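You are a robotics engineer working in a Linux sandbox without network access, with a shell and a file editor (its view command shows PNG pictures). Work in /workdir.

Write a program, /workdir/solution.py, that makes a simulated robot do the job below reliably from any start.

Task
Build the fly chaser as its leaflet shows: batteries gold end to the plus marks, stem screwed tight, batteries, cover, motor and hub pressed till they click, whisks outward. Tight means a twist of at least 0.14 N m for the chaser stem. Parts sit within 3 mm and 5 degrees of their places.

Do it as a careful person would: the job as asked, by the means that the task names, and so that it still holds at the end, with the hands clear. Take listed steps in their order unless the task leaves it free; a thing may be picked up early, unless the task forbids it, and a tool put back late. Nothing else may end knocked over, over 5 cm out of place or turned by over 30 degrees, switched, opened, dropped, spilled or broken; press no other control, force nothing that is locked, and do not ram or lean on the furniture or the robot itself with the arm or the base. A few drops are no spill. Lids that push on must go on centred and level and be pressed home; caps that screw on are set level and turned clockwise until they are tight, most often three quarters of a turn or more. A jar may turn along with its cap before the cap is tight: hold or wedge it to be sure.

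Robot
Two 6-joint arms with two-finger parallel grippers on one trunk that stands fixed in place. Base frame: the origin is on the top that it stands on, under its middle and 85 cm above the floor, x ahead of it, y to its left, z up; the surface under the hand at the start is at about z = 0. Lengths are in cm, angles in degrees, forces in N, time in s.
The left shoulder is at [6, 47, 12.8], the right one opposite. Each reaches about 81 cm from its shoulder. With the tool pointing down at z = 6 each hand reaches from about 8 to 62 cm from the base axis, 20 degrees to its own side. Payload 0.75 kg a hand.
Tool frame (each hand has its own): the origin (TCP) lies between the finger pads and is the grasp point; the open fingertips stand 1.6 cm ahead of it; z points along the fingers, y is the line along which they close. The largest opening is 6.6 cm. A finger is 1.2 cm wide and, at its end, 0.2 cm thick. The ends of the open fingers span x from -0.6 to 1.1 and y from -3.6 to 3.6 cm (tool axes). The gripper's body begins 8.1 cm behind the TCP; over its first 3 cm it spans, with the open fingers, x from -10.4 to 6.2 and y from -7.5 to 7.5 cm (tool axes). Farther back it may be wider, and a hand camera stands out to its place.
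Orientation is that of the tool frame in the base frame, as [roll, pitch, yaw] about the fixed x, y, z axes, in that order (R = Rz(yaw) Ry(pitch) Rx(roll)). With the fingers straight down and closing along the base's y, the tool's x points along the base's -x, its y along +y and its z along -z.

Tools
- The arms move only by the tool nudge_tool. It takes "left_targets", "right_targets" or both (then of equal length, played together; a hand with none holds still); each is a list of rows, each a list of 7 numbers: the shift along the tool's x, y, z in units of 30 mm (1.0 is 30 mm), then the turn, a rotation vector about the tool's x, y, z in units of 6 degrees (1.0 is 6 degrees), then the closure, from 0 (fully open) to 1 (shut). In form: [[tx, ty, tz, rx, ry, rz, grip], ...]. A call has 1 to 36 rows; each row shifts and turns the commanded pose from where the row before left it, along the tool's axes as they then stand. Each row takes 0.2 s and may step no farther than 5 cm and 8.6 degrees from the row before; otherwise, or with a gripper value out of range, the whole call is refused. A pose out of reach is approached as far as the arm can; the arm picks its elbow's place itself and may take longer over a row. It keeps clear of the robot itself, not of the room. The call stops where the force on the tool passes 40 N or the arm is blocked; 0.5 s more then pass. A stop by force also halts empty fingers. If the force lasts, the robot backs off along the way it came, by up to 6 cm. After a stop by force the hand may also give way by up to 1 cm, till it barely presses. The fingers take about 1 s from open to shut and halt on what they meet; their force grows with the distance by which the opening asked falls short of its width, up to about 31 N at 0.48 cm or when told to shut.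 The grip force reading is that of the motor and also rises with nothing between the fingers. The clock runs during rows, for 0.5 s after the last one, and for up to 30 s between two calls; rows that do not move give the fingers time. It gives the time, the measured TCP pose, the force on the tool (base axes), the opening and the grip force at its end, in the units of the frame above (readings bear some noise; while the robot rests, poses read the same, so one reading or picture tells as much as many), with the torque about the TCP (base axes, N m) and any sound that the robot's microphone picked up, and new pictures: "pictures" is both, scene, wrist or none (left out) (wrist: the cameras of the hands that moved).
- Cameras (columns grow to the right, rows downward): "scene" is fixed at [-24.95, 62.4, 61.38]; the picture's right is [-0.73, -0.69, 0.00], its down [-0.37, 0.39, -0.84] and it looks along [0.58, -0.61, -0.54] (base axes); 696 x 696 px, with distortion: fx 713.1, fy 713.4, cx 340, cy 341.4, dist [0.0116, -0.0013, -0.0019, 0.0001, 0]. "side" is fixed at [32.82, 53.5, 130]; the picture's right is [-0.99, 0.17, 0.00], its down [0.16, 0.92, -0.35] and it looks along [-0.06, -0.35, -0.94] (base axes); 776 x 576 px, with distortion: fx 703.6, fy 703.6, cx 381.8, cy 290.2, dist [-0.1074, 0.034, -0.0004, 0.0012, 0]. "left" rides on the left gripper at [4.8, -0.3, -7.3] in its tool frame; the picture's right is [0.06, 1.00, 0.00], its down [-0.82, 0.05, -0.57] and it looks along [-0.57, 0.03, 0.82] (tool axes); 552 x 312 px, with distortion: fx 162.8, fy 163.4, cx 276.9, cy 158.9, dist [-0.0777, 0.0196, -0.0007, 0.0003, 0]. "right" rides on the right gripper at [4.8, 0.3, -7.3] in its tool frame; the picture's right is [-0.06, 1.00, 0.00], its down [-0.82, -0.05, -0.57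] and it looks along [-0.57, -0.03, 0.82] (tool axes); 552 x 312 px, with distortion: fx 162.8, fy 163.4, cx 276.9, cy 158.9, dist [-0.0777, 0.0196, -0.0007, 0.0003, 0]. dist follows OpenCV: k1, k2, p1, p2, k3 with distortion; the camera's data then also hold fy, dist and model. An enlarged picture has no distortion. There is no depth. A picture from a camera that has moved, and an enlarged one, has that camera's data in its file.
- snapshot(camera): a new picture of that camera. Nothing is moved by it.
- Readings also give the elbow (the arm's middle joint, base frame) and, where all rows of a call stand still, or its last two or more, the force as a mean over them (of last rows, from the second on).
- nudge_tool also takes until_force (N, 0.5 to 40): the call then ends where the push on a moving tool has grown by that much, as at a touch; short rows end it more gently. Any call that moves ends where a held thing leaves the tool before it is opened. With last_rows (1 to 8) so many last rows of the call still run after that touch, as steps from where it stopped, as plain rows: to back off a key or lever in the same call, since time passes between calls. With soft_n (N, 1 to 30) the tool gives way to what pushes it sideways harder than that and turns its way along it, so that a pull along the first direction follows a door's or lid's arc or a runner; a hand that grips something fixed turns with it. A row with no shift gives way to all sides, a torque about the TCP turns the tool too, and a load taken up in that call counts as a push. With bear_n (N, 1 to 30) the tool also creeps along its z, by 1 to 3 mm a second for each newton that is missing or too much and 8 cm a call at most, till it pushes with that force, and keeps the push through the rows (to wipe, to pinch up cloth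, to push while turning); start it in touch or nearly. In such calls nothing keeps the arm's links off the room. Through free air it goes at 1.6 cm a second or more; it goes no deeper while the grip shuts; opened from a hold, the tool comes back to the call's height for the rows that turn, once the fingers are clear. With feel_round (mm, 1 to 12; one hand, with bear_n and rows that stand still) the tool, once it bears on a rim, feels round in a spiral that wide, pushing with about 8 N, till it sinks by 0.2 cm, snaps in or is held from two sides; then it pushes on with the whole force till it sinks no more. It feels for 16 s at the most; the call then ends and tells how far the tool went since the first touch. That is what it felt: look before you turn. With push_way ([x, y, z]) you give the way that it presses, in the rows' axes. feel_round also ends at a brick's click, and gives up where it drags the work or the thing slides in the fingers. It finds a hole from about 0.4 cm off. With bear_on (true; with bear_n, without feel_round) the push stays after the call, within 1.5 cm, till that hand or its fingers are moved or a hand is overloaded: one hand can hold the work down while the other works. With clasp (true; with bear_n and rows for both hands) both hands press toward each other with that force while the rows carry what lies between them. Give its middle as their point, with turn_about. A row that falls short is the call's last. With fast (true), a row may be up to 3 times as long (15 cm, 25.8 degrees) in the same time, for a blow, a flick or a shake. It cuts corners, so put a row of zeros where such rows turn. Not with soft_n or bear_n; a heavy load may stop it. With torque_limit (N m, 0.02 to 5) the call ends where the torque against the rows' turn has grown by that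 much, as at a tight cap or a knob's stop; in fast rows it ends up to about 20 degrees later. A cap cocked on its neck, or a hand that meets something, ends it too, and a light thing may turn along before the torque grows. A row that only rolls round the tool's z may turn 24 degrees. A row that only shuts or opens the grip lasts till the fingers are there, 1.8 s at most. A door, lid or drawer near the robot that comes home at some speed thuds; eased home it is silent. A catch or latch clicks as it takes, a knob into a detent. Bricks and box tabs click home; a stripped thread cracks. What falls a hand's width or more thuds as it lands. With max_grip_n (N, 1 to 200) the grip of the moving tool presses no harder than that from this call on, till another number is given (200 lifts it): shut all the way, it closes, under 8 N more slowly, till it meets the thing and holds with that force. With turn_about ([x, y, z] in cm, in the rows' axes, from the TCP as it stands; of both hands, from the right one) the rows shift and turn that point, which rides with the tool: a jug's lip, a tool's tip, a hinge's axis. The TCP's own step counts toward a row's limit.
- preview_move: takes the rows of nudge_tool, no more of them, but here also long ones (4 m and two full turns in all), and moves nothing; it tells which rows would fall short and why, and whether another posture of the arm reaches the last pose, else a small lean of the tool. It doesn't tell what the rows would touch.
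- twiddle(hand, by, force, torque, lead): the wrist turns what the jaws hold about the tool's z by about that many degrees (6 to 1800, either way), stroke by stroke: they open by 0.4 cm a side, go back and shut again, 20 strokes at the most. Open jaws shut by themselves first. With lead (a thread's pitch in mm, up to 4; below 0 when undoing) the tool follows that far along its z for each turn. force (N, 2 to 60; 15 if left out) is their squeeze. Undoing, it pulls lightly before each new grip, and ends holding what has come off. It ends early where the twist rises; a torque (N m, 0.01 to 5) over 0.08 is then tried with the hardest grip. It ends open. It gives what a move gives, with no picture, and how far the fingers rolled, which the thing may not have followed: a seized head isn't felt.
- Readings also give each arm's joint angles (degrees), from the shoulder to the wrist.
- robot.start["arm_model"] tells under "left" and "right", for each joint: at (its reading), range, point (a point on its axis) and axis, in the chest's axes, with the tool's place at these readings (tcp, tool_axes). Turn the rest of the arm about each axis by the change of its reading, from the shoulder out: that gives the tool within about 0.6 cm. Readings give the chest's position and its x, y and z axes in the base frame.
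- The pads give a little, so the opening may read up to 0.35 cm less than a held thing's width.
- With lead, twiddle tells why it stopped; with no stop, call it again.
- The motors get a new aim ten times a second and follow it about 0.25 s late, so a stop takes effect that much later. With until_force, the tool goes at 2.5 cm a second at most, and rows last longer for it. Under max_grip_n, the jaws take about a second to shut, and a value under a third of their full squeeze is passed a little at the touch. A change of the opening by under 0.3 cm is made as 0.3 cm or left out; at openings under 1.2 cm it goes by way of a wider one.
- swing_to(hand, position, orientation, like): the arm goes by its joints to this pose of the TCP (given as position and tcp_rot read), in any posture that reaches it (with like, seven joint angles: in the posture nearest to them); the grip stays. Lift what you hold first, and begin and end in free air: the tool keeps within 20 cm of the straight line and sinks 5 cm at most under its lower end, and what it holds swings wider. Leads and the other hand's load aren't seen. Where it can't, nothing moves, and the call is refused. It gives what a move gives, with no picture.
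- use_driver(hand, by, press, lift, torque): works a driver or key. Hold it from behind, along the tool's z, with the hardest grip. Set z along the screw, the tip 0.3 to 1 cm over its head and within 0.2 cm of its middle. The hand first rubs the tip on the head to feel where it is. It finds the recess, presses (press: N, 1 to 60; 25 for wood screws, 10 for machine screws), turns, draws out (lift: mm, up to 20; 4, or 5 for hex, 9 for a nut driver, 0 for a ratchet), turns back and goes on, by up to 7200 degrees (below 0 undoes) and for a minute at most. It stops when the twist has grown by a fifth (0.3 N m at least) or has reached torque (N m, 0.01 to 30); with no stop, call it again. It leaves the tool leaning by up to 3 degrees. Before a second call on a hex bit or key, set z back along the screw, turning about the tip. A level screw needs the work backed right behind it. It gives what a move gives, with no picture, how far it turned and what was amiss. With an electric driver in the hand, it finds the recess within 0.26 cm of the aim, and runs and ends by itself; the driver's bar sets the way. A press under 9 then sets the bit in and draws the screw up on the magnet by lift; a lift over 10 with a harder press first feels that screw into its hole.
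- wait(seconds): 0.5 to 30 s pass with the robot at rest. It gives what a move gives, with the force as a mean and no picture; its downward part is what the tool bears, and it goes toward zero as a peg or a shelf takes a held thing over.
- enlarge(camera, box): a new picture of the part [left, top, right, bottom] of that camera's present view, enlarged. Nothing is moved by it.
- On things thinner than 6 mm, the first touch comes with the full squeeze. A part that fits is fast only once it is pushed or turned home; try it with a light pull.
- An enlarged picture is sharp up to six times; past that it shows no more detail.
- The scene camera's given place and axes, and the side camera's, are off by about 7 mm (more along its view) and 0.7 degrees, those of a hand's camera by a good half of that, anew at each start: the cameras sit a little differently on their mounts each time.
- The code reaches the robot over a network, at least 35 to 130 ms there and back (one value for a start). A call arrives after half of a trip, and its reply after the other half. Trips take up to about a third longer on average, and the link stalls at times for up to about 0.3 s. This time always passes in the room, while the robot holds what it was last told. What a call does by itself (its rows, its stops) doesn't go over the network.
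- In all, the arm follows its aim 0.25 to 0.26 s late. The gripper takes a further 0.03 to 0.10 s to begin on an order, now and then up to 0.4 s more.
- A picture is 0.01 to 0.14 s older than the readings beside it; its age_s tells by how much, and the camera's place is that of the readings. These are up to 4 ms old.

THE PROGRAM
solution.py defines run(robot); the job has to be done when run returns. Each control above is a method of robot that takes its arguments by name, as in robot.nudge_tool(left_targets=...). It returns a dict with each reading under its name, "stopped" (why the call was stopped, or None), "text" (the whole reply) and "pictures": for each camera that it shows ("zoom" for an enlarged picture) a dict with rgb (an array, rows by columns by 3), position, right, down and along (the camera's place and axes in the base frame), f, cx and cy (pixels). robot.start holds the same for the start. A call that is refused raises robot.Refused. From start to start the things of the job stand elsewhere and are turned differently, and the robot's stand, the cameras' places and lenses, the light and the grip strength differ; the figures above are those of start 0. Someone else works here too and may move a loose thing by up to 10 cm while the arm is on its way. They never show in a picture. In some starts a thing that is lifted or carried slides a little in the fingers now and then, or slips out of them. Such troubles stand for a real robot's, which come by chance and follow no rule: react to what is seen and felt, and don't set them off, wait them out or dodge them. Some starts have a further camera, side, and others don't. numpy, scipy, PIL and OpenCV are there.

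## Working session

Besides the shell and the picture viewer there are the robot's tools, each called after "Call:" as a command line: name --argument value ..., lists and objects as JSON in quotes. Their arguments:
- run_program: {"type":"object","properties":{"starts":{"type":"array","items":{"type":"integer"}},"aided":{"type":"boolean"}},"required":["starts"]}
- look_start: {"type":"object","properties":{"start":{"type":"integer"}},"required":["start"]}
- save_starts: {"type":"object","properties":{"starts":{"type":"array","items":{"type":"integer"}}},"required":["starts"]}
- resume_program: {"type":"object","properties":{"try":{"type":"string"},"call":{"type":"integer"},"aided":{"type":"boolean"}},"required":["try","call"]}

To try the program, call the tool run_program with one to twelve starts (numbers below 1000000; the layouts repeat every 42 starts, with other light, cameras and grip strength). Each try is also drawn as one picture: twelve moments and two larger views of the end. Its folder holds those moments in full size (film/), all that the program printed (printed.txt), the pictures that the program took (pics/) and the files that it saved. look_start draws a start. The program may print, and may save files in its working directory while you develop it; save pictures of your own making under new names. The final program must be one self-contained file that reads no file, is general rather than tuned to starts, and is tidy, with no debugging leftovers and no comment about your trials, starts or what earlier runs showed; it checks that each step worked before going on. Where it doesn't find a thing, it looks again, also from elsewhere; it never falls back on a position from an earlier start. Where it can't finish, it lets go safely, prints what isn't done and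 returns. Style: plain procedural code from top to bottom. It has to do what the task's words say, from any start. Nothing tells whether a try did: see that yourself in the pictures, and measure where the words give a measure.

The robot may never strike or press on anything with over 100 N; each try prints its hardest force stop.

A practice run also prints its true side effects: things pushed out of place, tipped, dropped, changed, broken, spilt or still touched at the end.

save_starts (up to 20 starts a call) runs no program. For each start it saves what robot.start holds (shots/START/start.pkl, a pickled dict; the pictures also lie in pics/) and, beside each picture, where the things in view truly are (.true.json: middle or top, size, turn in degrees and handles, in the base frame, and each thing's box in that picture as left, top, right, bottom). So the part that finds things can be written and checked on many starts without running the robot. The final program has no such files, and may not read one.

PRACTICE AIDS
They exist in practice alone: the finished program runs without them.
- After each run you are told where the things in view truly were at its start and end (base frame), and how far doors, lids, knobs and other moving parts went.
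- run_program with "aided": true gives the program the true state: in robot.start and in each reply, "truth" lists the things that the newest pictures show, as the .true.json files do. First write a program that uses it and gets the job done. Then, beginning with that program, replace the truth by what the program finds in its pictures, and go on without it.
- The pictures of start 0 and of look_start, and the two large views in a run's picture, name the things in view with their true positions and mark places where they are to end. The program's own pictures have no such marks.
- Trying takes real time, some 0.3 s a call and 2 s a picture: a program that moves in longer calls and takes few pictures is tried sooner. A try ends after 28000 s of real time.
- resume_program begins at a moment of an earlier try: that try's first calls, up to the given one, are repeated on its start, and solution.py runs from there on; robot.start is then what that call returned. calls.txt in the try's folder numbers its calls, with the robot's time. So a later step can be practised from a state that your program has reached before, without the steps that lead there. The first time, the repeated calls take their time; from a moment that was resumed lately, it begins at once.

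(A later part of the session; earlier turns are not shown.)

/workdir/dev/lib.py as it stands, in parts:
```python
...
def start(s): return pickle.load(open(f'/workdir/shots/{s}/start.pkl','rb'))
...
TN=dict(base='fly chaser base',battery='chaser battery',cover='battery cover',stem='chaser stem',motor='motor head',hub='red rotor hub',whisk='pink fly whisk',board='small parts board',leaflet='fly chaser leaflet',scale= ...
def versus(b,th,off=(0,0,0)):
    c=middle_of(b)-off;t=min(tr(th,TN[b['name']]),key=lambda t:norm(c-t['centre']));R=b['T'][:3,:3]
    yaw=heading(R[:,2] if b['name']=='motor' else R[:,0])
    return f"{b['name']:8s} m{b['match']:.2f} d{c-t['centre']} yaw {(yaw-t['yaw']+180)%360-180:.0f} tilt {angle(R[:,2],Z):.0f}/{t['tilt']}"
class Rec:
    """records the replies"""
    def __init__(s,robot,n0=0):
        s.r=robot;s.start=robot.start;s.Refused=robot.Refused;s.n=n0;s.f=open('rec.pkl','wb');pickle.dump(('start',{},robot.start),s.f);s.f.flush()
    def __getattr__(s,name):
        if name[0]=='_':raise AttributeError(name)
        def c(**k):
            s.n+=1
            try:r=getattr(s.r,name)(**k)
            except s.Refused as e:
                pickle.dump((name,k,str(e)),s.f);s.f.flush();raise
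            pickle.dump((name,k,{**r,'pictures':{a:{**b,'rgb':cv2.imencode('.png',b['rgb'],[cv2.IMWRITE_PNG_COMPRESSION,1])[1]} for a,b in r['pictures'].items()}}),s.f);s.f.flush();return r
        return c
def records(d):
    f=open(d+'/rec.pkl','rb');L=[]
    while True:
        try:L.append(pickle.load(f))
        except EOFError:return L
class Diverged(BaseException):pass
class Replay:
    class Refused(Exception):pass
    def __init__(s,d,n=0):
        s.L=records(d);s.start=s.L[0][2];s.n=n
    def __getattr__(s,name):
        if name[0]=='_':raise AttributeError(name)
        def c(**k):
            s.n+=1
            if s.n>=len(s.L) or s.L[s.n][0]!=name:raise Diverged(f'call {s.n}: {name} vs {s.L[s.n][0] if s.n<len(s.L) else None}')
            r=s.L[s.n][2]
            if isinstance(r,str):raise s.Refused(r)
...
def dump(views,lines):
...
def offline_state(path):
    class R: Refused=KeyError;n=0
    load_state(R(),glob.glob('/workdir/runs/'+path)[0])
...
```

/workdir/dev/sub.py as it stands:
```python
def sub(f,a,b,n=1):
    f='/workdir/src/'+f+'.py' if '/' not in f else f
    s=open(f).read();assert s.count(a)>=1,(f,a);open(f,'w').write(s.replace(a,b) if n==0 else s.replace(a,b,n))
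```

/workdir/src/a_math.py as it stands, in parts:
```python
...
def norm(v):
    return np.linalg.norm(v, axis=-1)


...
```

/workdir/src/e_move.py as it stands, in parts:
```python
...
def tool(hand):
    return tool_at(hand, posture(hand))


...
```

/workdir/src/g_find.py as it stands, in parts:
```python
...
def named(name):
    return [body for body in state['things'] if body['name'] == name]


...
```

View /workdir/pics/a.jpg

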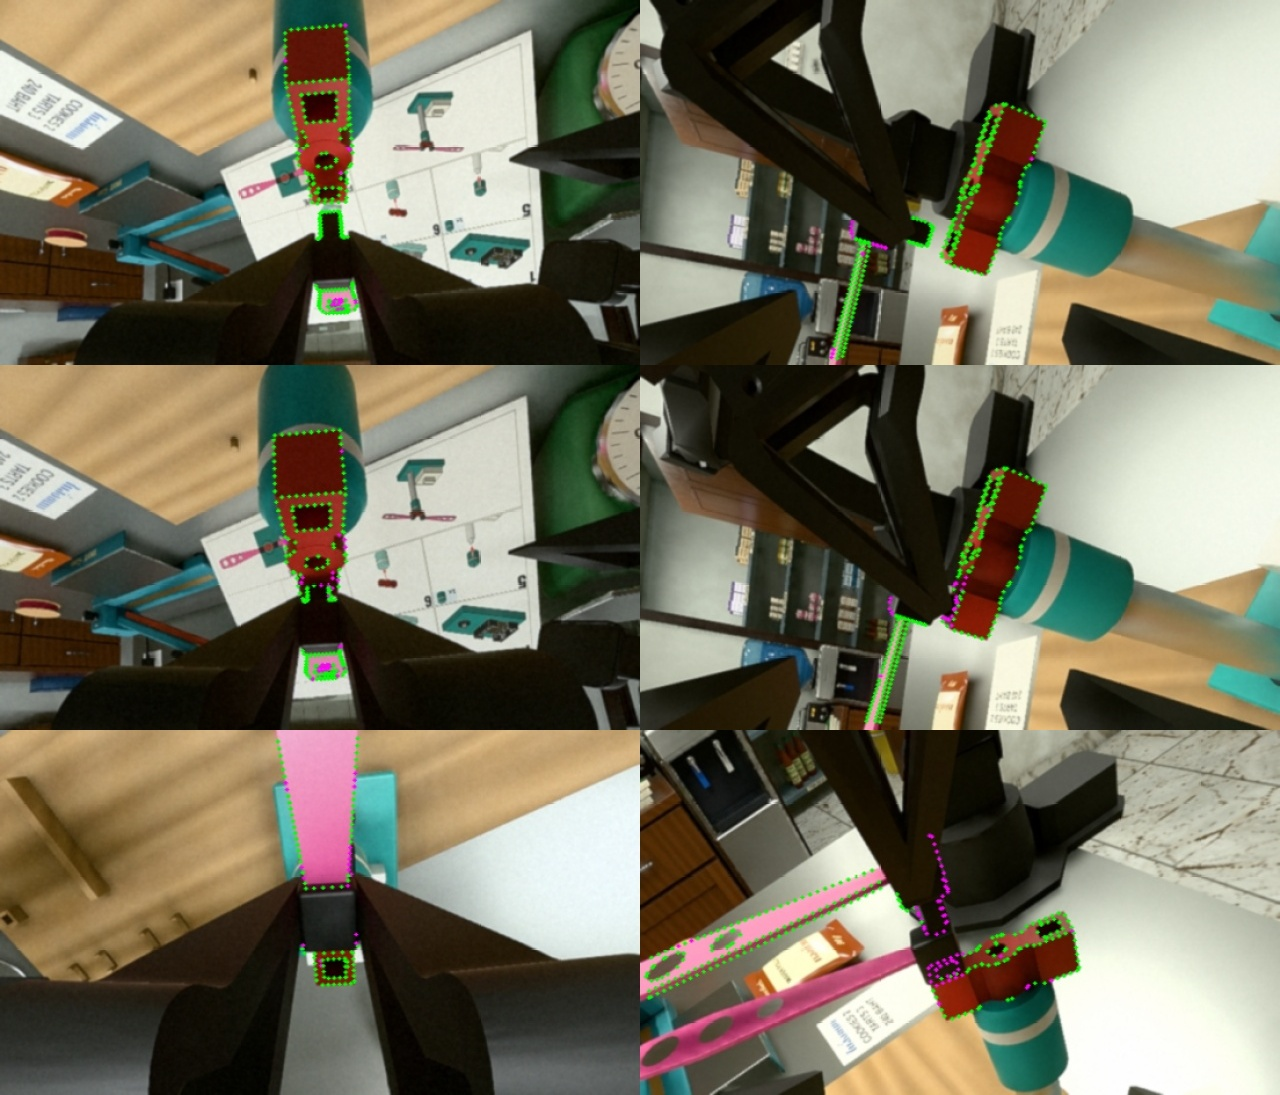

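```bash
cd /workdir; cut -c1-200 runs/048_start0/log.txt | awk '($1>=109 && $1<=267)' | grep -v ' by \|misfit\|chaser'; cut -c1-220 runs/048_start2/log.txt | grep -B4 TROUBLE | grep -v ' by \|misfit'; sed -n '850,856p' runs/048_start0/calls.txt | cut -c1-200
```

```text
109 battery  m0.77 d[-0.16 -0.09  0.19] yaw 0 tilt 14/11
109 plan left handover 17.21 [ 0.   -0.97  1.  ] [-0.33  0.18 -0.93] 5.0 1.6 
114 hover 0.8 113 [-0.01 -0.03  0.23 -0.23  0.67 -0.02]
117 creep 183:10,2/0 51:1,8/0 [-0.02  0.02  0.02]
118 shut 4.94 30.8
121 held 0.71 [-0.04  0.01 -0.14 -0.72  4.09 -0.48]
121 carry left handover 12.57
121 meet 12.57 [-0.2  -0.58 -0.52] [0.   0.74 0.67]
126 held 0.32 [-0.37  0.13  0.94  1.14 34.92 -2.15]
126 TROUBLE the battery does not show in the fingers
139 held 0.91 [-0.01  0.01  0.15  0.94  1.33 -0.2 ]
139 carry left handover 14.09
139 meet 14.09 [-0.2   0.58  0.52] [ 0.   -0.74 -0.67]
143 swing_to {'stopped': 'stopped (left hand): the held thing left the tool; the commanded pose is now the measured ', 'heard': 'thud'}
143 TROUBLE the battery slipped out of the fingers
162 battery  m0.74 d[-0.29  0.05  0.38] yaw 0 tilt 21/6
162 plan left handover 30.48 [0.   0.38 1.34] [ 0.63  0.33 -0.7 ] 5.0 1.6 
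167 hover 0.82 117 [-0.08 -0.04  0.06  3.34 -5.96  0.59]
173 creep 187:7,6/0 90:11,28/0 55:0,36/2 46:-25,55/8 44:-23,52/11 [ 0.1   0.56 -0.21]
173 TROUBLE the fingers do not get at the battery
194 battery  m0.77 d[-0.29  0.05  0.38] yaw -0 tilt 20/6
194 plan left handover 42.18 [0.   0.38 1.34] [ 0.62  0.31 -0.72] 5.0 1.6 
199 hover 0.79 119 [-0.09 -0.03  0.04  2.08 -2.75  0.81]
204 creep 184:-5,1/0 98:-31,55/-1 47:-26,32/-1 5:-18,24/0 [-0.08  0.08  0.02]
205 shut 4.94 30.2
208 held 0.84 [ 0.06  0.03 -0.   -1.89 11.05 -4.97]
208 carry left handover 13.77
208 meet 13.77 [ 0.2  -0.68  0.39] [ 0.    0.87 -0.5 ]
214 held 0.59 [ -0.36   0.09   0.6   -1.15 -19.99   2.48]
222 held 0.73 [-0.67 -0.26 -0.01  5.77  5.14  4.41]
222 TROUBLE the battery has slid in the fingers
235 held 0.87 [ 1.25  0.13 -0.56 -1.92 28.45 -0.54]
235 carry left handover 13.3
235 meet 13.3 [ 0.2   0.32 -0.71] [ 0.   -0.41  0.91]
242 held 0.68 [ 0.02 -0.   -0.   -0.16 -8.47 -0.29]
250 held 0.79 [ 0.09  0.26  0.16 -0.53  5.16  0.07]
255 hover 0.83 108 [-0.16  0.11 -0.28 -0.23  3.52  1.21]
260 creep 190:25,-4/0 68:-23,13/2 5:-26,18/2 -18:-11,24/-3 [-0.02 -0.    0.22]
261 shut 1.3 31.2
267 held 0.64 [ 0.12 -0.02 -0.12  0.19  2.95 -1.04]
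267 carry right direct 6.11
109 plan left direct 21.59 [-0.2   0.    1.08] [ 0.03 -0.01 -1.  ] 1.44 1.8 
114 hover 0.83 121 [-0.05  0.01  0.19  2.49  2.82  0.16]
121 creep 176:-5,-17/0 99:-72,21/5 61:-51,14/4 16:-30,15/4 0:-25,12/13 0:-25,12/15 [-0.24  0.11  0.01]
122 shut 1.9 33.2
123 TROUBLE the fingers missed the battery
--
140 plan left direct 27.43 [0.44 0.   1.13] [ 0.02  0.22 -0.97] 1.44 1.8 
145 hover 0.88 123 [ 0.01  0.13  0.14 -2.5  -2.55  0.27]
153 creep 159:0,-3/0 140:-2,8/0 82:-54,47/5 32:-33,44/5 4:-25,25/4 -2:-7,19/3 [-0.02  0.01  0.02]
154 shut 1.91 32.6
155 TROUBLE the fingers missed the battery
--
172 plan left direct 38.02 [ 0.98 -0.21  0.99] [ 0.33  0.51 -0.8 ] 1.44 1.8 
177 hover 0.8 124 [-0.01  0.15  0.08  3.26  3.09  0.55]
188 creep 195:-11,1/0 120:-32,36/5 116:-32,35/4 115:-31,34/5 114:-33,35/4 113:-31,34/3 113:-31,33/4 111:-31,32/4 110:-30,31/2 109:-29,31/4 [ 0.01  0.91 -0.73]
188 TROUBLE the fingers do not get at the battery
--
684 HOME motor [([29.9, 19.1, 18.3], -147.0, 2)]
684 hub seats [ 0.98  0.33  0.45  0.95  1.52  2.02  2.43 11.99 15.76  9.93  2.17  1.6 ]
693 TROUBLE the hub is not where it was seen
850 1041.2 s nudge_tool
851 1044.7 s swing_to
852 1045.7 s nudge_tool
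853 1046.8 s wait
854 1047.0 s enlarge
855 1048.1 s nudge_tool
856 1048.9 s nudge_tool
```

```bash
cd /workdir; cat > /tmp/t1.py <<'EOF'
exec(open('/workdir/dev/lib.py').read())
for d in ('047_start31','047_start13','048_start2','048_start7','048_start0'):
    fs=sorted(glob.glob(f'runs/{d}/ck_*motor*'))
    for a,b in zip(fs,fs[1:]):
        offline_state(a[5:]);m=named('motor')[0]
        if not m.get('tries'):continue
        h=min(HANDS,key=lambda h:norm(tool(h)[:2,3]-m['T'][:2,3]));T=tool(h)
        offline_state(b[5:]);m=named('motor')[0];s=named('stem')[0]
        print(a,h,'tool z in stem',s['T'][:3,:3].T@T[:3,2],'stem z in tool',T[:3,:3].T@s['T'][:3,2],'motor-stem z in tool (deg)',np.degrees(T[:3,:3].T@(m['T'][:3,2]-s['T'][:3,2])))
EOF
python3 /tmp/t1.py; ls runs/048_start0/ck*motor* runs/048_start7/ck*motor*
```

```text
runs/047_start31/ck_0628_motor.pkl left tool z in stem [ 0.08  0.01 -1.  ] stem z in tool [-0.08 -0.01 -1.  ] motor-stem z in tool (deg) [-3.28  0.03  0.36]
runs/047_start13/ck_0729_motor.pkl left tool z in stem [-0.14 -0.07 -0.99] stem z in tool [ 0.16  0.01 -0.99] motor-stem z in tool (deg) [-2.49 -0.14 -0.34]
runs/048_start2/ck_0677_motor.pkl left tool z in stem [ 0.02 -0.03 -1.  ] stem z in tool [-0.01 -0.03 -1.  ] motor-stem z in tool (deg) [ 1.7   1.37 -0.02]
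runs/048_start7/ck_0718_motor.pkl right tool z in stem [ 0.   -0.04 -1.  ] stem z in tool [ 0.01 -0.03 -1.  ] motor-stem z in tool (deg) [-1.24  1.03 -0.03]
runs/048_start0/ck_0879_motor.pkl right tool z in stem [ 0.17  0.16 -0.97] stem z in tool [ 0.23  0.02 -0.97] motor-stem z in tool (deg) [-5.25 -2.22 -0.96]
runs/048_start0/ck_0921_motor.pkl right tool z in stem [ 0.27  0.22 -0.94] stem z in tool [ 0.34  0.05 -0.94] motor-stem z in tool (deg) [-6.32 -1.17 -1.95]
runs/048_start0/ck_0955_motor.pkl right tool z in stem [ 0.29  0.21 -0.93] stem z in tool [-0.36  0.03 -0.93] motor-stem z in tool (deg) [ 4.1  -1.08 -1.44]
runs/048_start0/ck_0987_motor.pkl right tool z in stem [ 0.05  0.11 -0.99] stem z in tool [ 0.12 -0.03 -0.99] motor-stem z in tool (deg) [-4.3   0.41 -0.35]
runs/048_start0/ck_0798_motor.pkl
runs/048_start0/ck_0840_motor.pkl
runs/048_start0/ck_0879_motor.pkl
runs/048_start0/ck_0921_motor.pkl
runs/048_start0/ck_0955_motor.pkl
runs/048_start0/ck_0987_motor.pkl
runs/048_start0/ck_0994_motor_home.pkl
runs/048_start7/ck_0572_motor.pkl
runs/048_start7/ck_0616_motor.pkl
runs/048_start7/ck_0637_motor.pkl
runs/048_start7/ck_0676_motor.pkl
runs/048_start7/ck_0718_motor.pkl
runs/048_start7/ck_0725_motor_home.pkl
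```

```bash
cd /workdir; git status >/dev/null 2>&1 || (git init -q . && printf 'runs\nshots\npics\nstart0\n*.pkl\n__pycache__\n' > .gitignore); git add -A >/dev/null 2>&1; git -c user.name=a -c user.email=a@b commit -qm "state after run 048"; cat > /tmp/e1.py <<'EOF'
exec(open('/workdir/dev/sub.py').read())
L='/workdir/dev/lib.py'
s=open(L).read()
a=s.index('class Rec:');b=s.index('class Diverged')
s=s[:a]+'''class Rec:
    """records the replies"""
    def __init__(s,robot,n0=0):
        s.r=robot;s.start=robot.start;s.Refused=robot.Refused;s.n=n0;s.k=0;s.f=None;s.known=robot.start.get('truth',[]);s.put(('start',{},robot.start))
    def put(s,e):
        if s.f is None or s.f.tell()>30e6:s.f=open(f'rec{s.k or ""}.pkl','wb');s.k+=1
        pickle.dump(e,s.f);s.f.flush()
    def __getattr__(s,name):
        if name[0]=='_':raise AttributeError(name)
        def c(**k):
            s.n+=1
            try:r=getattr(s.r,name)(**k)
            except s.Refused as e:
                s.n-=1;s.put((name,k,str(e)));raise
            if r['pictures']:s.known=r.get('truth',[])
            s.put((name,k,{**r,'pictures':{a:{**b,'rgb':cv2.imencode('.png',b['rgb'],[cv2.IMWRITE_PNG_COMPRESSION,1])[1]} for a,b in r['pictures'].items()}}));return r
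        return c
def records(d):
    L=[]
    for p in sorted(glob.glob(d+'/rec*.pkl')):
        f=open(p,'rb')
        while True:
            try:L.append(pickle.load(f))
            except EOFError:break
    return L
def vs(b):
    th=[t for t in getattr(state['robot'],'known',[]) if t['name']==TN[b['name']]]
    return versus(dict(b,shape=SHAPES[b['name']],match=b.get('match',0)),th) if th else f"{b['name']} m{b.get('match',0):.2f}"
'''+s[b:]
open(L,'w').write(s)
EOF
grep -n "s.n+=1" -A3 dev/lib.py | head -12; tail -3 runs/048_start0/calls.txt; grep -c . runs/048_start0/calls.txt; tail -1 runs/048_start0/log.txt | cut -c1-60; grep -i refus runs/04[78]*/calls.txt | head -3
```

```text
59:            s.n+=1
60-            try:r=getattr(s.r,name)(**k)
61-            except s.Refused as e:
62-                pickle.dump((name,k,str(e)),s.f);s.f.flush();raise
--
78:            s.n+=1
79-            if s.n>=len(s.L) or s.L[s.n][0]!=name:raise Diverged(f'call {s.n}: {name} vs {s.L[s.n][0] if s.n<len(s.L) else None}')
80-            r=s.L[s.n][2]
81-            if isinstance(r,str):raise s.Refused(r)
1606 1895.6 s nudge_tool
1607 1897.3 s swing_to
1608 1898.9 s swing_to
1608
1603 TROUBLE the whisk and the hub do not show as they shoulbash: git: command not found
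bash: git: command not found
```

```bash
cd /workdir; ls; wc -l src/*.py dev/*.py; cat /tmp/e1.py; cat solution.py
```

```text
dev
pics
runs
shots
solution.py
src
start0
    80 src/a_math.py
   140 src/b_shapes.py
   259 src/c_fit.py
   121 src/d_arm.py
   283 src/e_move.py
   170 src/f_look.py
   148 src/g_find.py
   108 src/h_room.py
   245 src/i_grasp.py
   202 src/j_hold.py
   176 src/j_seat.py
   199 src/k_job.py
    12 dev/aim.py
    14 dev/at.py
    15 dev/c1.py
    15 dev/c2.py
    19 dev/c3.py
    15 dev/c4.py
    21 dev/cal1.py
    30 dev/cal2.py
    27 dev/cal3.py
    17 dev/crop.py
    13 dev/fr1.py
     2 dev/full.py
     6 dev/g1.py
    41 dev/g2.py
    11 dev/holder.py
     5 dev/jr.py
    18 dev/jumps.py
    99 dev/k0.py
   151 dev/lib.py
     3 dev/lp.py
     6 dev/lp2.py
     7 dev/m.py
    33 dev/m_base.py
    55 dev/m_finger.py
    62 dev/m_parts.py
    47 dev/m_room.py
    35 dev/m_whisk.py
    17 dev/mont.py
     2 dev/off.py
     7 dev/p1.py
    14 dev/pl.py
     5 dev/r1.py
     8 dev/replay.py
    18 dev/sag.py
    81 dev/shapes_p.py
     8 dev/show.py
    27 dev/stiff.py
     3 dev/sub.py
     8 dev/t.py
    23 dev/t1.py
    20 dev/tab.py
    22 dev/tab2.py
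     7 dev/tru.py
     4 dev/tw.py
     9 dev/v.py
    17 dev/why.py
    24 dev/world.py
  3234 total
exec(open('/workdir/dev/sub.py').read())
L='/workdir/dev/lib.py'
s=open(L).read()
a=s.index('class Rec:');b=s.index('class Diverged')
s=s[:a]+'''class Rec:
    """records the replies"""
    def __init__(s,robot,n0=0):
        s.r=robot;s.start=robot.start;s.Refused=robot.Refused;s.n=n0;s.k=0;s.f=None;s.known=robot.start.get('truth',[]);s.put(('start',{},robot.start))
    def put(s,e):
        if s.f is None or s.f.tell()>30e6:s.f=open(f'rec{s.k or ""}.pkl','wb');s.k+=1
        pickle.dump(e,s.f);s.f.flush()
    def __getattr__(s,name):
        if name[0]=='_':raise AttributeError(name)
        def c(**k):
            s.n+=1
            try:r=getattr(s.r,name)(**k)
            except s.Refused as e:
                s.n-=1;s.put((name,k,str(e)));raise
            if r['pictures']:s.known=r.get('truth',[])
            s.put((name,k,{**r,'pictures':{a:{**b,'rgb':cv2.imencode('.png',b['rgb'],[cv2.IMWRITE_PNG_COMPRESSION,1])[1]} for a,b in r['pictures'].items()}}));return r
        return c
def records(d):
    L=[]
    for p in sorted(glob.glob(d+'/rec*.pkl')):
        f=open(p,'rb')
        while True:
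            try:L.append(pickle.load(f))
            except EOFError:break
    return L
def vs(b):
    th=[t for t in getattr(state['robot'],'known',[]) if t['name']==TN[b['name']]]
    return versus(dict(b,shape=SHAPES[b['name']],match=b.get('match',0)),th) if th else f"{b['name']} m{b.get('match',0):.2f}"
'''+s[b:]
open(L,'w').write(s)
exec(open('/workdir/dev/lib.py').read())
def run(robot): run_job(Rec(robot))
```

```bash
cd /workdir; cat dev/lib.py; cat src/a_math.py src/b_shapes.py
```

```text
"""dev helpers: loads the src modules"""
import glob,pickle,json,time,sys,os
for _f in sorted(glob.glob('/workdir/src/*.py')): exec(compile(open(_f).read(),_f,'exec'))
np.set_printoptions(precision=2,suppress=True,linewidth=200)
_s=open('/workdir/dev/shapes_p.py').read()
exec(_s[_s.index('def mkview'):])
ALL=pickle.load(open('/workdir/dev/truth.pkl','rb'))
def undist(p):
    K=np.array([[p['f'],0,p['cx']],[0,p['fy'],p['cy']],[0,0,1]]);K2=K.copy();K2[1,1]=p['f']
    return {**p,'rgb':cv2.undistort(p['rgb'],K,np.array(p['dist']),None,K2)}
def start(s): return pickle.load(open(f'/workdir/shots/{s}/start.pkl','rb'))
def crop(v,P,r,n=480):
    px,d=project(v,P);k=n/2/(r*v['f']/d)
    M=np.array([[k,0,n/2-k*px[0]],[0,k,n/2-k*px[1]]])
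    return dict(v,rgb=cv2.warpAffine(v['rgb'],M,(n,n),flags=cv2.INTER_CUBIC),f=v['f']*k,c=v['c']*k+M[:,2])
def rd_tool(h,r): return pose(Rotation.from_euler('xyz',r[h+'_tcp_rot'],degrees=True).as_matrix(),r[h+'_position'])
def rd_q(h,r): return np.delete(r[h+'_joint angles'],2)
def tr(things,name): return [t for t in things if t['name']==name]
def room_from_truth(th):
    B=[make_body('table',np.eye(4)),make_body('trunk',np.eye(4))]
    for n,k in(('board','small parts board'),('leaflet','fly chaser leaflet'),('scale','market dial scale')):
        for t in tr(th,k):B.append(make_body(n,pose(rot((t['yaw']+90)*Z),[*t['centre'][:2],0])))
    B.append(make_body('printer',B[2]['T']@shift(26.1,41,0)))
    for t in tr(th,'chaser stem'):B.append(make_body('stem',shift(*t['centre'][:2],.8)))
    for t in tr(th,'fly chaser base'):B.append(make_body('base',pose(rot(t['yaw']*Z),[*t['centre'][:2],.8])))
    for t in tr(th,'battery cover'):B.append(make_body('cover',pose(rot(t['yaw']*Z),[*t['centre'][:2],.8])))
    return B
def plot(series,xl,yl,w=300,h=220,grid=(1,.5),line=False):
    im=np.full((h,w,3),255,np.uint8);f=lambda x,y:(int((x-xl[0])/(xl[1]-xl[0])*w),int(h-(y-yl[0])/(yl[1]-yl[0])*h))
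    for x in np.arange(np.ceil(xl[0]/grid[0]),xl[1]/grid[0])*grid[0]:cv2.line(im,f(x,yl[0]),f(x,yl[1]),(120,)*3 if x==0 else(220,)*3)
    for y in np.arange(np.ceil(yl[0]/grid[1]),yl[1]/grid[1])*grid[1]:cv2.line(im,f(xl[0],y),f(xl[1],y),(120,)*3 if y==0 else(220,)*3)
    for (xs,ys),c in zip(series,[(255,0,0),(0,0,255),(0,160,0),(0,160,200),(200,0,200),(0,0,0)]*9):
        P=[f(x,y) for x,y in zip(xs,ys) if np.isfinite(x+y)]
        for p in P:cv2.circle(im,p,2,c,-1)
        if line and P:cv2.polylines(im,[np.array(P)],False,c)
    return cv2.rectangle(im,(0,0),(w-1,h-1),(0,0,0))
def pack(v): return {**{k:v[k] for k in('hand','joints','f','c','T')},'rgb':v['rgb'].round().clip(0,255).astype(np.uint8),'opening':float(2*v['hiders'][0]['shape']['points'][:,1][v['hiders'][0]['shape']['points'][:,1]>=0].min())}
def unpack(v):
    v=dict(v,rgb=v['rgb'].astype(np.float32));v['hiders']=[dict(shape=make_shape(finger_solids(v['opening'],HIDDEN)),T=v['T']@inv(state[v['hand']]['mount']))];v['maps']={};v['open']=sight_map(v,[]);return v
def bgr(v): return v['rgb'][...,::-1].clip(0,255).astype(np.uint8)
def truth_of(s):
    A=ALL[s%42];return A
def offline(D):
    class R: pass
    r=R();r.start=dict(pictures=D['start']);begin(r)
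    for h in HANDS: state[h]['mount']=state[h]['seat']=D['seat'][h]
TN=dict(base='fly chaser base',battery='chaser battery',cover='battery cover',stem='chaser stem',motor='motor head',hub='red rotor hub',whisk='pink fly whisk',board='small parts board',leaflet='fly chaser leaflet',scale='market dial scale')
def versus(b,th,off=(0,0,0)):
    c=middle_of(b)-off;t=min(tr(th,TN[b['name']]),key=lambda t:norm(c-t['centre']));R=b['T'][:3,:3]
    yaw=heading(R[:,2] if b['name']=='motor' else R[:,0])
    return f"{b['name']:8s} m{b['match']:.2f} d{c-t['centre']} yaw {(yaw-t['yaw']+180)%360-180:.0f} tilt {angle(R[:,2],Z):.0f}/{t['tilt']}"
class Rec:
    """records the replies"""
    def __init__(s,robot,n0=0):
        s.r=robot;s.start=robot.start;s.Refused=robot.Refused;s.n=n0;s.f=open('rec.pkl','wb');pickle.dump(('start',{},robot.start),s.f);s.f.flush()
    def __getattr__(s,name):
        if name[0]=='_':raise AttributeError(name)
        def c(**k):
            s.n+=1
            try:r=getattr(s.r,name)(**k)
            except s.Refused as e:
                pickle.dump((name,k,str(e)),s.f);s.f.flush();raise
            pickle.dump((name,k,{**r,'pictures':{a:{**b,'rgb':cv2.imencode('.png',b['rgb'],[cv2.IMWRITE_PNG_COMPRESSION,1])[1]} for a,b in r['pictures'].items()}}),s.f);s.f.flush();return r
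        return c
def records(d):
    f=open(d+'/rec.pkl','rb');L=[]
    while True:
        try:L.append(pickle.load(f))
        except EOFError:return L
class Diverged(BaseException):pass
class Replay:
    class Refused(Exception):pass
    def __init__(s,d,n=0):
        s.L=records(d);s.start=s.L[0][2];s.n=n
    def __getattr__(s,name):
        if name[0]=='_':raise AttributeError(name)
        def c(**k):
            s.n+=1
            if s.n>=len(s.L) or s.L[s.n][0]!=name:raise Diverged(f'call {s.n}: {name} vs {s.L[s.n][0] if s.n<len(s.L) else None}')
            r=s.L[s.n][2]
            if isinstance(r,str):raise s.Refused(r)
            return {**r,'pictures':{a:{**b,'rgb':cv2.imdecode(b['rgb'],-1)} for a,b in r['pictures'].items()}}
        return c
def layout(d=None): return ALL[int((d or os.getcwd()).split('start')[-1])%42]
def save_state(label):
    n=state['robot'].n
    pickle.dump(dict({k:v for k,v in state.items() if k!='robot'},start=state['robot'].start),open(f'ck_{n:04d}_{label}.pkl','wb'))
def load_state(robot,path):
    S=pickle.load(open(path,'rb'));start=S.pop('start');state.clear();state.update(dict(clicks=0,failed=[]),**S,robot=robot)
    for h in HANDS:state[h].setdefault('came_from',None)
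    for b in state['things']:
        if 'T' in b:b['T']=pose(Rotation.from_matrix(b['T'][:3,:3]).as_matrix(),b['T'][:3,3])
    robot.start=start
    for b in state['things']:
        if b['name'] in SHAPES:b['shape']=SHAPES[b['name']]
def resume(robot,path):
    n=int(os.path.basename(path).split('_')[1]);r=Rec(robot,n);now=robot.start;load_state(r,path if path[0]=='/' else '/workdir/runs/'+path)
    state['reading']=now if 'left_position' in now else state['reading']
def F(h): return state['reading'][h+'_force']
def sound(r):
    return [l for l in r['text'].split('\n') if any(w in l.lower() for w in('sound','heard','click','thud','crack'))]
def strain(h):
    q=read_joints(h);c=state[h]['command'];r=state['reading']
    W=np.r_[np.array(r.get(h+'_mean force',r[h+'_force']))/100,np.radians(r[h+'_ft_torque'])]
    return f"F{np.round(W[:3]*100)} defl{None if c is None else q-c+sag(h,q)} tau{np.degrees(jacobian(h,q).T@W)}"
_nd=[0]
def dump(views,lines):
    ims=[]
    for v in views:
        im=bgr(v).copy()
        for vv,b,l in lines:
            if vv is v:
                w=pull(v,b,l,1.2)[1];px=project(v,apply(b['T'],l['local']))[0]
                for p,ww in zip(px,w):cv2.circle(im,tuple(np.rint(p*16).astype(int)),18,(0,255,0) if ww>.4 else (255,0,255),-1,cv2.LINE_AA,4)
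        ims.append(im)
    _nd[0]+=1;mont(ims,len(ims),f"fit{getattr(state['robot'],'n',0):04d}_{_nd[0]:03d}.jpg",640)
def extra(r): return {k:v for k,v in r.items() if not k.startswith(('left','right','chest')) and k not in('text','t','truth','pictures','stops so far') and v}
def truth(name,r=None): return [(t['centre'],t['yaw'],t['tilt']) for t in (r or state['reading']).get('truth',[]) if t['name']==TN[name]]
def offline_state(path):
    class R: Refused=KeyError;n=0
    load_state(R(),glob.glob('/workdir/runs/'+path)[0])
trace=[]
_log=[None]
def note(*a):
    if _log[0] is None:_log[0]=open('log.txt','w') if '/runs/' in os.getcwd() else sys.stdout
    print(getattr(state.get('robot'),'n',''),*[round(float(x),2) if isinstance(x,(float,np.floating)) else x for x in a],file=_log[0],flush=True)
def extra(r): return {k:(v[:90] if isinstance(v,str) else v) for k,v in r.items() if not k.startswith(('left','right','chest','stopped ')) and k not in('text','t','truth','pictures','stops so far') and v}
DRAW=[False]

run_job=run
def go_on(robot,pat):
    """continues the job from a checkpoint"""
    resume(robot,glob.glob('/workdir/runs/'+pat)[0])
    done=[b['name'] for b in state['things'] if b.get('fixed')]
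    try:
        for name,seat in STEPS:
            if name in done:done.remove(name)
            else:mount(name,seat)
    except Trouble as e:print('gave up',e)
    back_out()
    for h in HANDS:park(h)
def view_at(L,n):
    """the view of recorded call n (L without refusals), by the present calibration"""
    k=n
    while 'left_position' not in L[k][2]:k-=1
    state['reading']=L[k][2];hand=L[n][1]['camera'];shot=L[n][2]['pictures']['zoom']
    view = dict(hand=hand, joints=read_joints(hand), f=shot['f'], c=np.array([shot['cx'], shot['cy']]),
                rgb=cv2.GaussianBlur(cv2.imdecode(shot['rgb'],-1).astype(np.float32), (0, 0), 0.7), maps={},
                hiders=[dict(shape=make_shape(finger_solids(opening(hand), HIDDEN))), hand_shape(OTHER[hand])])
    return dict(place_view(view), open=sight_map(view, []))
def good(d): return [e for e in records(d) if not isinstance(e[2],str)]
from contextlib import suppress
from itertools import islice, product

import cv2
import numpy as np
from numpy.linalg import inv
from scipy.sparse.csgraph import dijkstra
from scipy.spatial import ConvexHull
from scipy.spatial.distance import cdist
from scipy.spatial.transform import Rotation

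# ---------------------------------------------------------------------------
# Poses are 4 x 4 matrices; lengths are in cm and angles in degrees.
# ---------------------------------------------------------------------------

X, Y, Z = np.eye(3)


def rot(vector):
    return cv2.Rodrigues(np.radians(np.asarray(vector, float)))[0]


def rotvec(R):
    return np.degrees(Rotation.from_matrix(R[:3, :3]).as_rotvec())


def pose(R=None, p=(0, 0, 0)):
    T = np.eye(4)
    if R is not None:
        T[:3, :3] = R
    T[:3, 3] = p
    return T


def shift(*p):
    return pose(None, np.ravel(p))


def turn(vector):
    return pose(rot(vector))


def apply(T, points):
    return np.asarray(points, float) @ T[:3, :3].T + T[:3, 3]


def norm(v):
    return np.linalg.norm(v, axis=-1)


def unit(v):
    return np.asarray(v, float) / (norm(v)[..., None] + 1e-12)


def angle(a, b):
    return np.degrees(np.arccos(np.clip(unit(a) @ unit(b), -1, 1)))


def heading(v):
    return np.degrees(np.arctan2(v[1], v[0]))


def frames(x, z):
    """The rotation, or the stack of them, with this z axis whose x axis is nearest to x."""
    z = unit(z)
    y = unit(np.cross(z, x))
    return np.stack(np.broadcast_arrays(np.cross(y, z), y, z), -1)


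def gap(A, B):
    """The shift and the turn, in world axes, that take pose A to pose B."""
    return np.r_[B[:3, 3] - A[:3, 3], rotvec(B[:3, :3] @ A[:3, :3].T)]


def moved(T, step):
    return pose(rot(step[3:]) @ T[:3, :3], T[:3, 3] + step[:3])


def ramp(v, low, high):
    return np.clip((v - low) / (high - low), 0, 1)


# ---------------------------------------------------------------------------
# Shapes: sets of painted convex solids.  Parts are drawn as they sit in the finished chaser.
# ---------------------------------------------------------------------------

NOTHING, HIDDEN, TEAL, RED, PINK, BLUE, GOLD, BLACK, WHITE, WOOD, HOLE, STEEL, GREEN, PAINTS = range(14)
PLAIN = (TEAL, RED, PINK, BLUE, BLACK, GREEN)
BOTH = (-1, 1)


def box(x, y, z, fillet=0.0):
    """The corners of a box; a single number stands for the span from minus it to it."""
    x, y, z = ((-v, v) if np.isscalar(v) else v for v in (x, y, z))
    corners = np.array([(a, b, c) for a in x for b in y for c in z], float)
    if not fillet:
        return corners
    signs = np.sign(corners - corners.mean(0))
    ways = unit([w for w in np.ndindex(3, 3, 3) if max(w) == 2 and sum(w) != 3])
    return (corners[:, None] + fillet * signs[:, None] * (ways - 1)).reshape(-1, 3)


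def lathe(profile, at=(0, 0), n=32):
    """The corners of a round solid about z, from pairs of radius and height."""
    a = np.arange(n) * 2 * np.pi / n
    return np.array([(at[0] + r * c, at[1] + r * s, z) for r, z in profile for c, s in zip(np.cos(a), np.sin(a))])


def along_x(corners):
    return corners[:, [2, 0, 1]]


def make_shape(solids):
    points, edges, sides, planes, balls = [], [], [], [], []
    for paint, corners in solids:
        hull = ConvexHull(corners)
        face, k = np.nonzero(hull.neighbors > np.arange(len(hull.neighbors))[:, None])
        normals = hull.equations[np.c_[face, hull.neighbors[face, k]], :3]
        bent = np.sum(normals[:, 0] * normals[:, 1], 1) < 0.99999
        edges.append(hull.simplices[face[:, None], (k[:, None] + [1, 2]) % 3][bent] + sum(map(len, points)))
        sides.append(normals[bent])
        points.append(corners)
        planes.append(np.unique(hull.equations.round(5), axis=0).astype(np.float32))
        middle = (corners.min(0) + corners.max(0)) / 2
        balls.append([*middle, norm(corners - middle).max()])
    bounds = np.array([(corners.min(0), corners.max(0)) for corners in points], np.float32)
    points, edges, sides = map(np.concatenate, (points, edges, sides))
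    skin = np.linspace(*points[edges.T], 16).reshape(-1, 3)
    skin = skin[np.unique(np.floor(skin / 1.1), axis=0, return_index=True)[1]]
    return dict(solids=solids, points=points, edges=edges, sides=sides, planes=planes, skin=np.c_[skin, np.full(len(skin), 0.3)],
                sharp=np.sum(sides[:, 0] * sides[:, 1], 1) < 0.75, balls=np.array(balls), bounds=bounds,
                paint=np.array([paint for paint, _ in solids]))


HOLDER_X, CELL_Y, STUD_X, DECK_Z, BOARD_Z = -3.0, 1.61, 4.68, 2.19, 0.8
SOCKET_X = 1.99


def base_solids():
    deck, stud = DECK_Z, (STUD_X, 0)
    solids = [(TEAL, box(7.3, 4.48, (0, deck), 0.26)),
              (BLACK, box((-6.3, 0.3), 2.71, (deck - 0.1, deck + 0.01))),
              (BLACK, lathe([(1.41, deck), (1.41, 2.44), (1.36, 2.49)], stud)),
              (STEEL, lathe([(0.375, 2.49), (0.375, 3.73), (0.275, 3.85)], stud, 16))]
    for j in BOTH:
        y = j * CELL_Y
        solids += [(BLACK, box((HOLDER_X + j * 3.13, HOLDER_X + j * 3.41), 3.0, (deck, 4.2))),
                   (GOLD, box((-2.88, -0.36), (y - 0.675, y + 0.675), (deck, deck + 0.02)))]
        for k in BOTH:
            clip = (HOLDER_X + k * 1.5, HOLDER_X + k * 2.1)
            solids += [(BLACK, box((HOLDER_X + k * 1.22, HOLDER_X + k * 3.41), (j * 2.72, j * 3.0), (deck, 4.2))),
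                       (BLACK, box(clip, (y - 0.8, y + 0.8), (deck, deck + 0.37))),
                       (STEEL, box((HOLDER_X + k * 2.67, HOLDER_X + k * 3.1), (y - 0.37, y + 0.37), (deck + 0.3, 3.76)))]
            solids += [(BLACK, box(clip, (y + i * 0.8, y + i * 0.95), (deck, deck + 1.2))) for i in BOTH]
    return solids


def hub_solids():
    solids = [(RED, lathe([(0.895, 0), (0.895, 1.59)])), (RED, box(2.0, 0.5, (0, 1.589))),
              (HOLE, lathe([(0.36, -0.005), (0.36, 1.595)], n=16))]
    for k in BOTH:
        solids += [(RED, box((k * 1.27, k * 2.7), 0.72, (0, 1.59))),
                   (HOLE, box((k * SOCKET_X - 0.415, k * SOCKET_X + 0.415), 0.415, (0.4, 1.595)))]
    return solids


def whisk_solids():
    rim = [(0.8, 0.51), (9.8, 1.39), (13.27, 1.23), (13.75, 1.03), (13.95, 0.55)]
    return [(BLACK, box(0.8, 0.7, (0, 1.6), 0.12)), (BLACK, box(0.4, 0.4, (-1.21, 0.2), 0.1)),
            (PINK, np.array([(x, k * y, z) for x, y in rim for k in BOTH for z in (0.91, 1.09)]))] + [
        (STEEL, lathe([(r, 1.04), (r, 1.1)], (x, 0), 20)) for x, r in ((6.9, 0.59), (9.41, 0.79), (12.12, 0.89))]


def board_solids():
    solids = [(WOOD, box(11.45, 31, (0, BOARD_Z))), (WOOD, box((-2.2, 8.7), (18.15, 18.85), (BOARD_Z, 3.08)))]
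    solids += [(WOOD, box((x - 0.68, x + 0.68), (27.37, 28.73), (BOARD_Z, 2.1))) for x in (0.03, 6.52)]
    for y in CRADLES:
        solids += [(WOOD, box((-8.35, -6.35), (y - 0.2, y + 0.2), (BOARD_Z, 1.1)))]
        solids += [(WOOD, box((-7.35 + k * 0.75, -7.35 + k * 1.0), (y - 0.2, y + 0.2), (BOARD_Z, 1.9))) for k in BOTH]
    return solids


def finger_solids(opening, paint):
    """The two fingers in the tool frame: first their wedges, then their heels."""
    wedge = np.array([(x, y, z) for x, z, ys in ((-0.1, 1.55, (0, 0.08)), (0.93, 1.47, (0, 0.08)),
                                                 (-1.78, -3, (0.46, 1.97)), (1.83, -3, (0.46, 1.97))) for y in ys])
    heel = np.array([(x, y, z) for x, z, out in ((-1.78, -3, 2.0), (1.9, -2.9, 2.3), (2.55, -3.9, 2.6), (2.75, -5, 2.8),
                                                 (1.9, -8, 3.4), (-1.6, -8, 3.2), (-2.7, -5, 2.8)) for y in (0.46, out)])
    return [(tint, (corners + [0, opening / 2, 0]) * [1, k, 1]) for tint, corners in ((paint, wedge), (HIDDEN, heel)) for k in BOTH]


CRADLES = (14.3, 17.9, 23.3, 26.9)
SHAPES = {name: make_shape(solids) for name, solids in dict(
    base=base_solids(),
    battery=[(BLUE, along_x(lathe([(0.64, -2.5), (0.72, -2.42), (0.72, 0.66)], n=24))),
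             (GOLD, along_x(lathe([(0.72, 0.66), (0.72, 2.28), (0.64, 2.36)], n=24))),
             (GOLD, along_x(lathe([(0.27, 2.36), (0.27, 2.5)], n=12)))],
    cover=[(WHITE, box(3.75, 3.37, (0, 2.31))), (WHITE, box(2.01, 0.66, (2.0, 3.86), 0.15))],
    stem=[(STEEL, lathe([(1.09, 0), (1.09, 12)])), (HOLE, lathe([(0.44, -0.005), (0.44, 1)], n=16)),
          (STEEL, lathe([(0.595, 12), (0.595, 13.15), (0.54, 13.31), (0.4, 13.4)], n=20))],
    motor=[(TEAL, lathe([(1.63, 0), (1.7, 0.07), (1.7, 2.98)])), (WHITE, lathe([(1.705, 2.98), (1.705, 3.6)])),
           (TEAL, lathe([(1.7, 3.6), (1.7, 4.13), (1.46, 4.48)])), (HOLE, lathe([(0.64, -0.005), (0.64, 1)], n=20)),
           (STEEL, lathe([(0.25, 4.48), (0.25, 5.53), (0.15, 5.68)], n=12))],
    hub=hub_solids(),
    whisk=whisk_solids(),
    board=board_solids(),
    leaflet=[(WHITE, np.array([(x + d, y, z) for x, z in ((-9.6, 0.75), (4.7, 26.5)) for y in (-21, 21) for d in (0, 0.15)]))],
    scale=[(GREEN, box((-6.9, 8.6), 8.25, (0, 17), 1.0)), (STEEL, box((-8.9, 10.0), 9.9, (19.9, 20.3))),
           (WHITE, along_x(lathe([(7.6, -8.3), (7.6, -6.8)], (0, 8.5))))],
    printer=[(BLACK, box((-9.4, 5.7), 5.9, (0, 7.7), 0.3)), (BLACK, box((-15.7, -9.4), 3.95, (0, 3.05), 0.3)),
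             (BLACK, box((-3.75, 5.7), 5.9, (7.7, 10.6), 0.6)), (WHITE, lathe([(1, 7.7), (1, 7.95)], (-7.3, -2.5), 12))],
    table=[(HIDDEN, box(150, 150, (-5, 0)))],
    trunk=[(HIDDEN, lathe([(5.6, 0), (5.6, 8)], n=12)),
           (HIDDEN, np.r_[lathe([(3, 8)], n=8), lathe([(3, 60)], (-18, 0), 8)])] + [
        (HIDDEN, lathe(profile, (6, 47 * k), 12)) for k in BOTH for profile in ([(11, 0), (11, 1)], [(7, 0), (7, 8), (5, 16)])],
).items()}


def make_body(name, T, **more):
    return dict(name=name, shape=SHAPES[name], T=T, **more)
```

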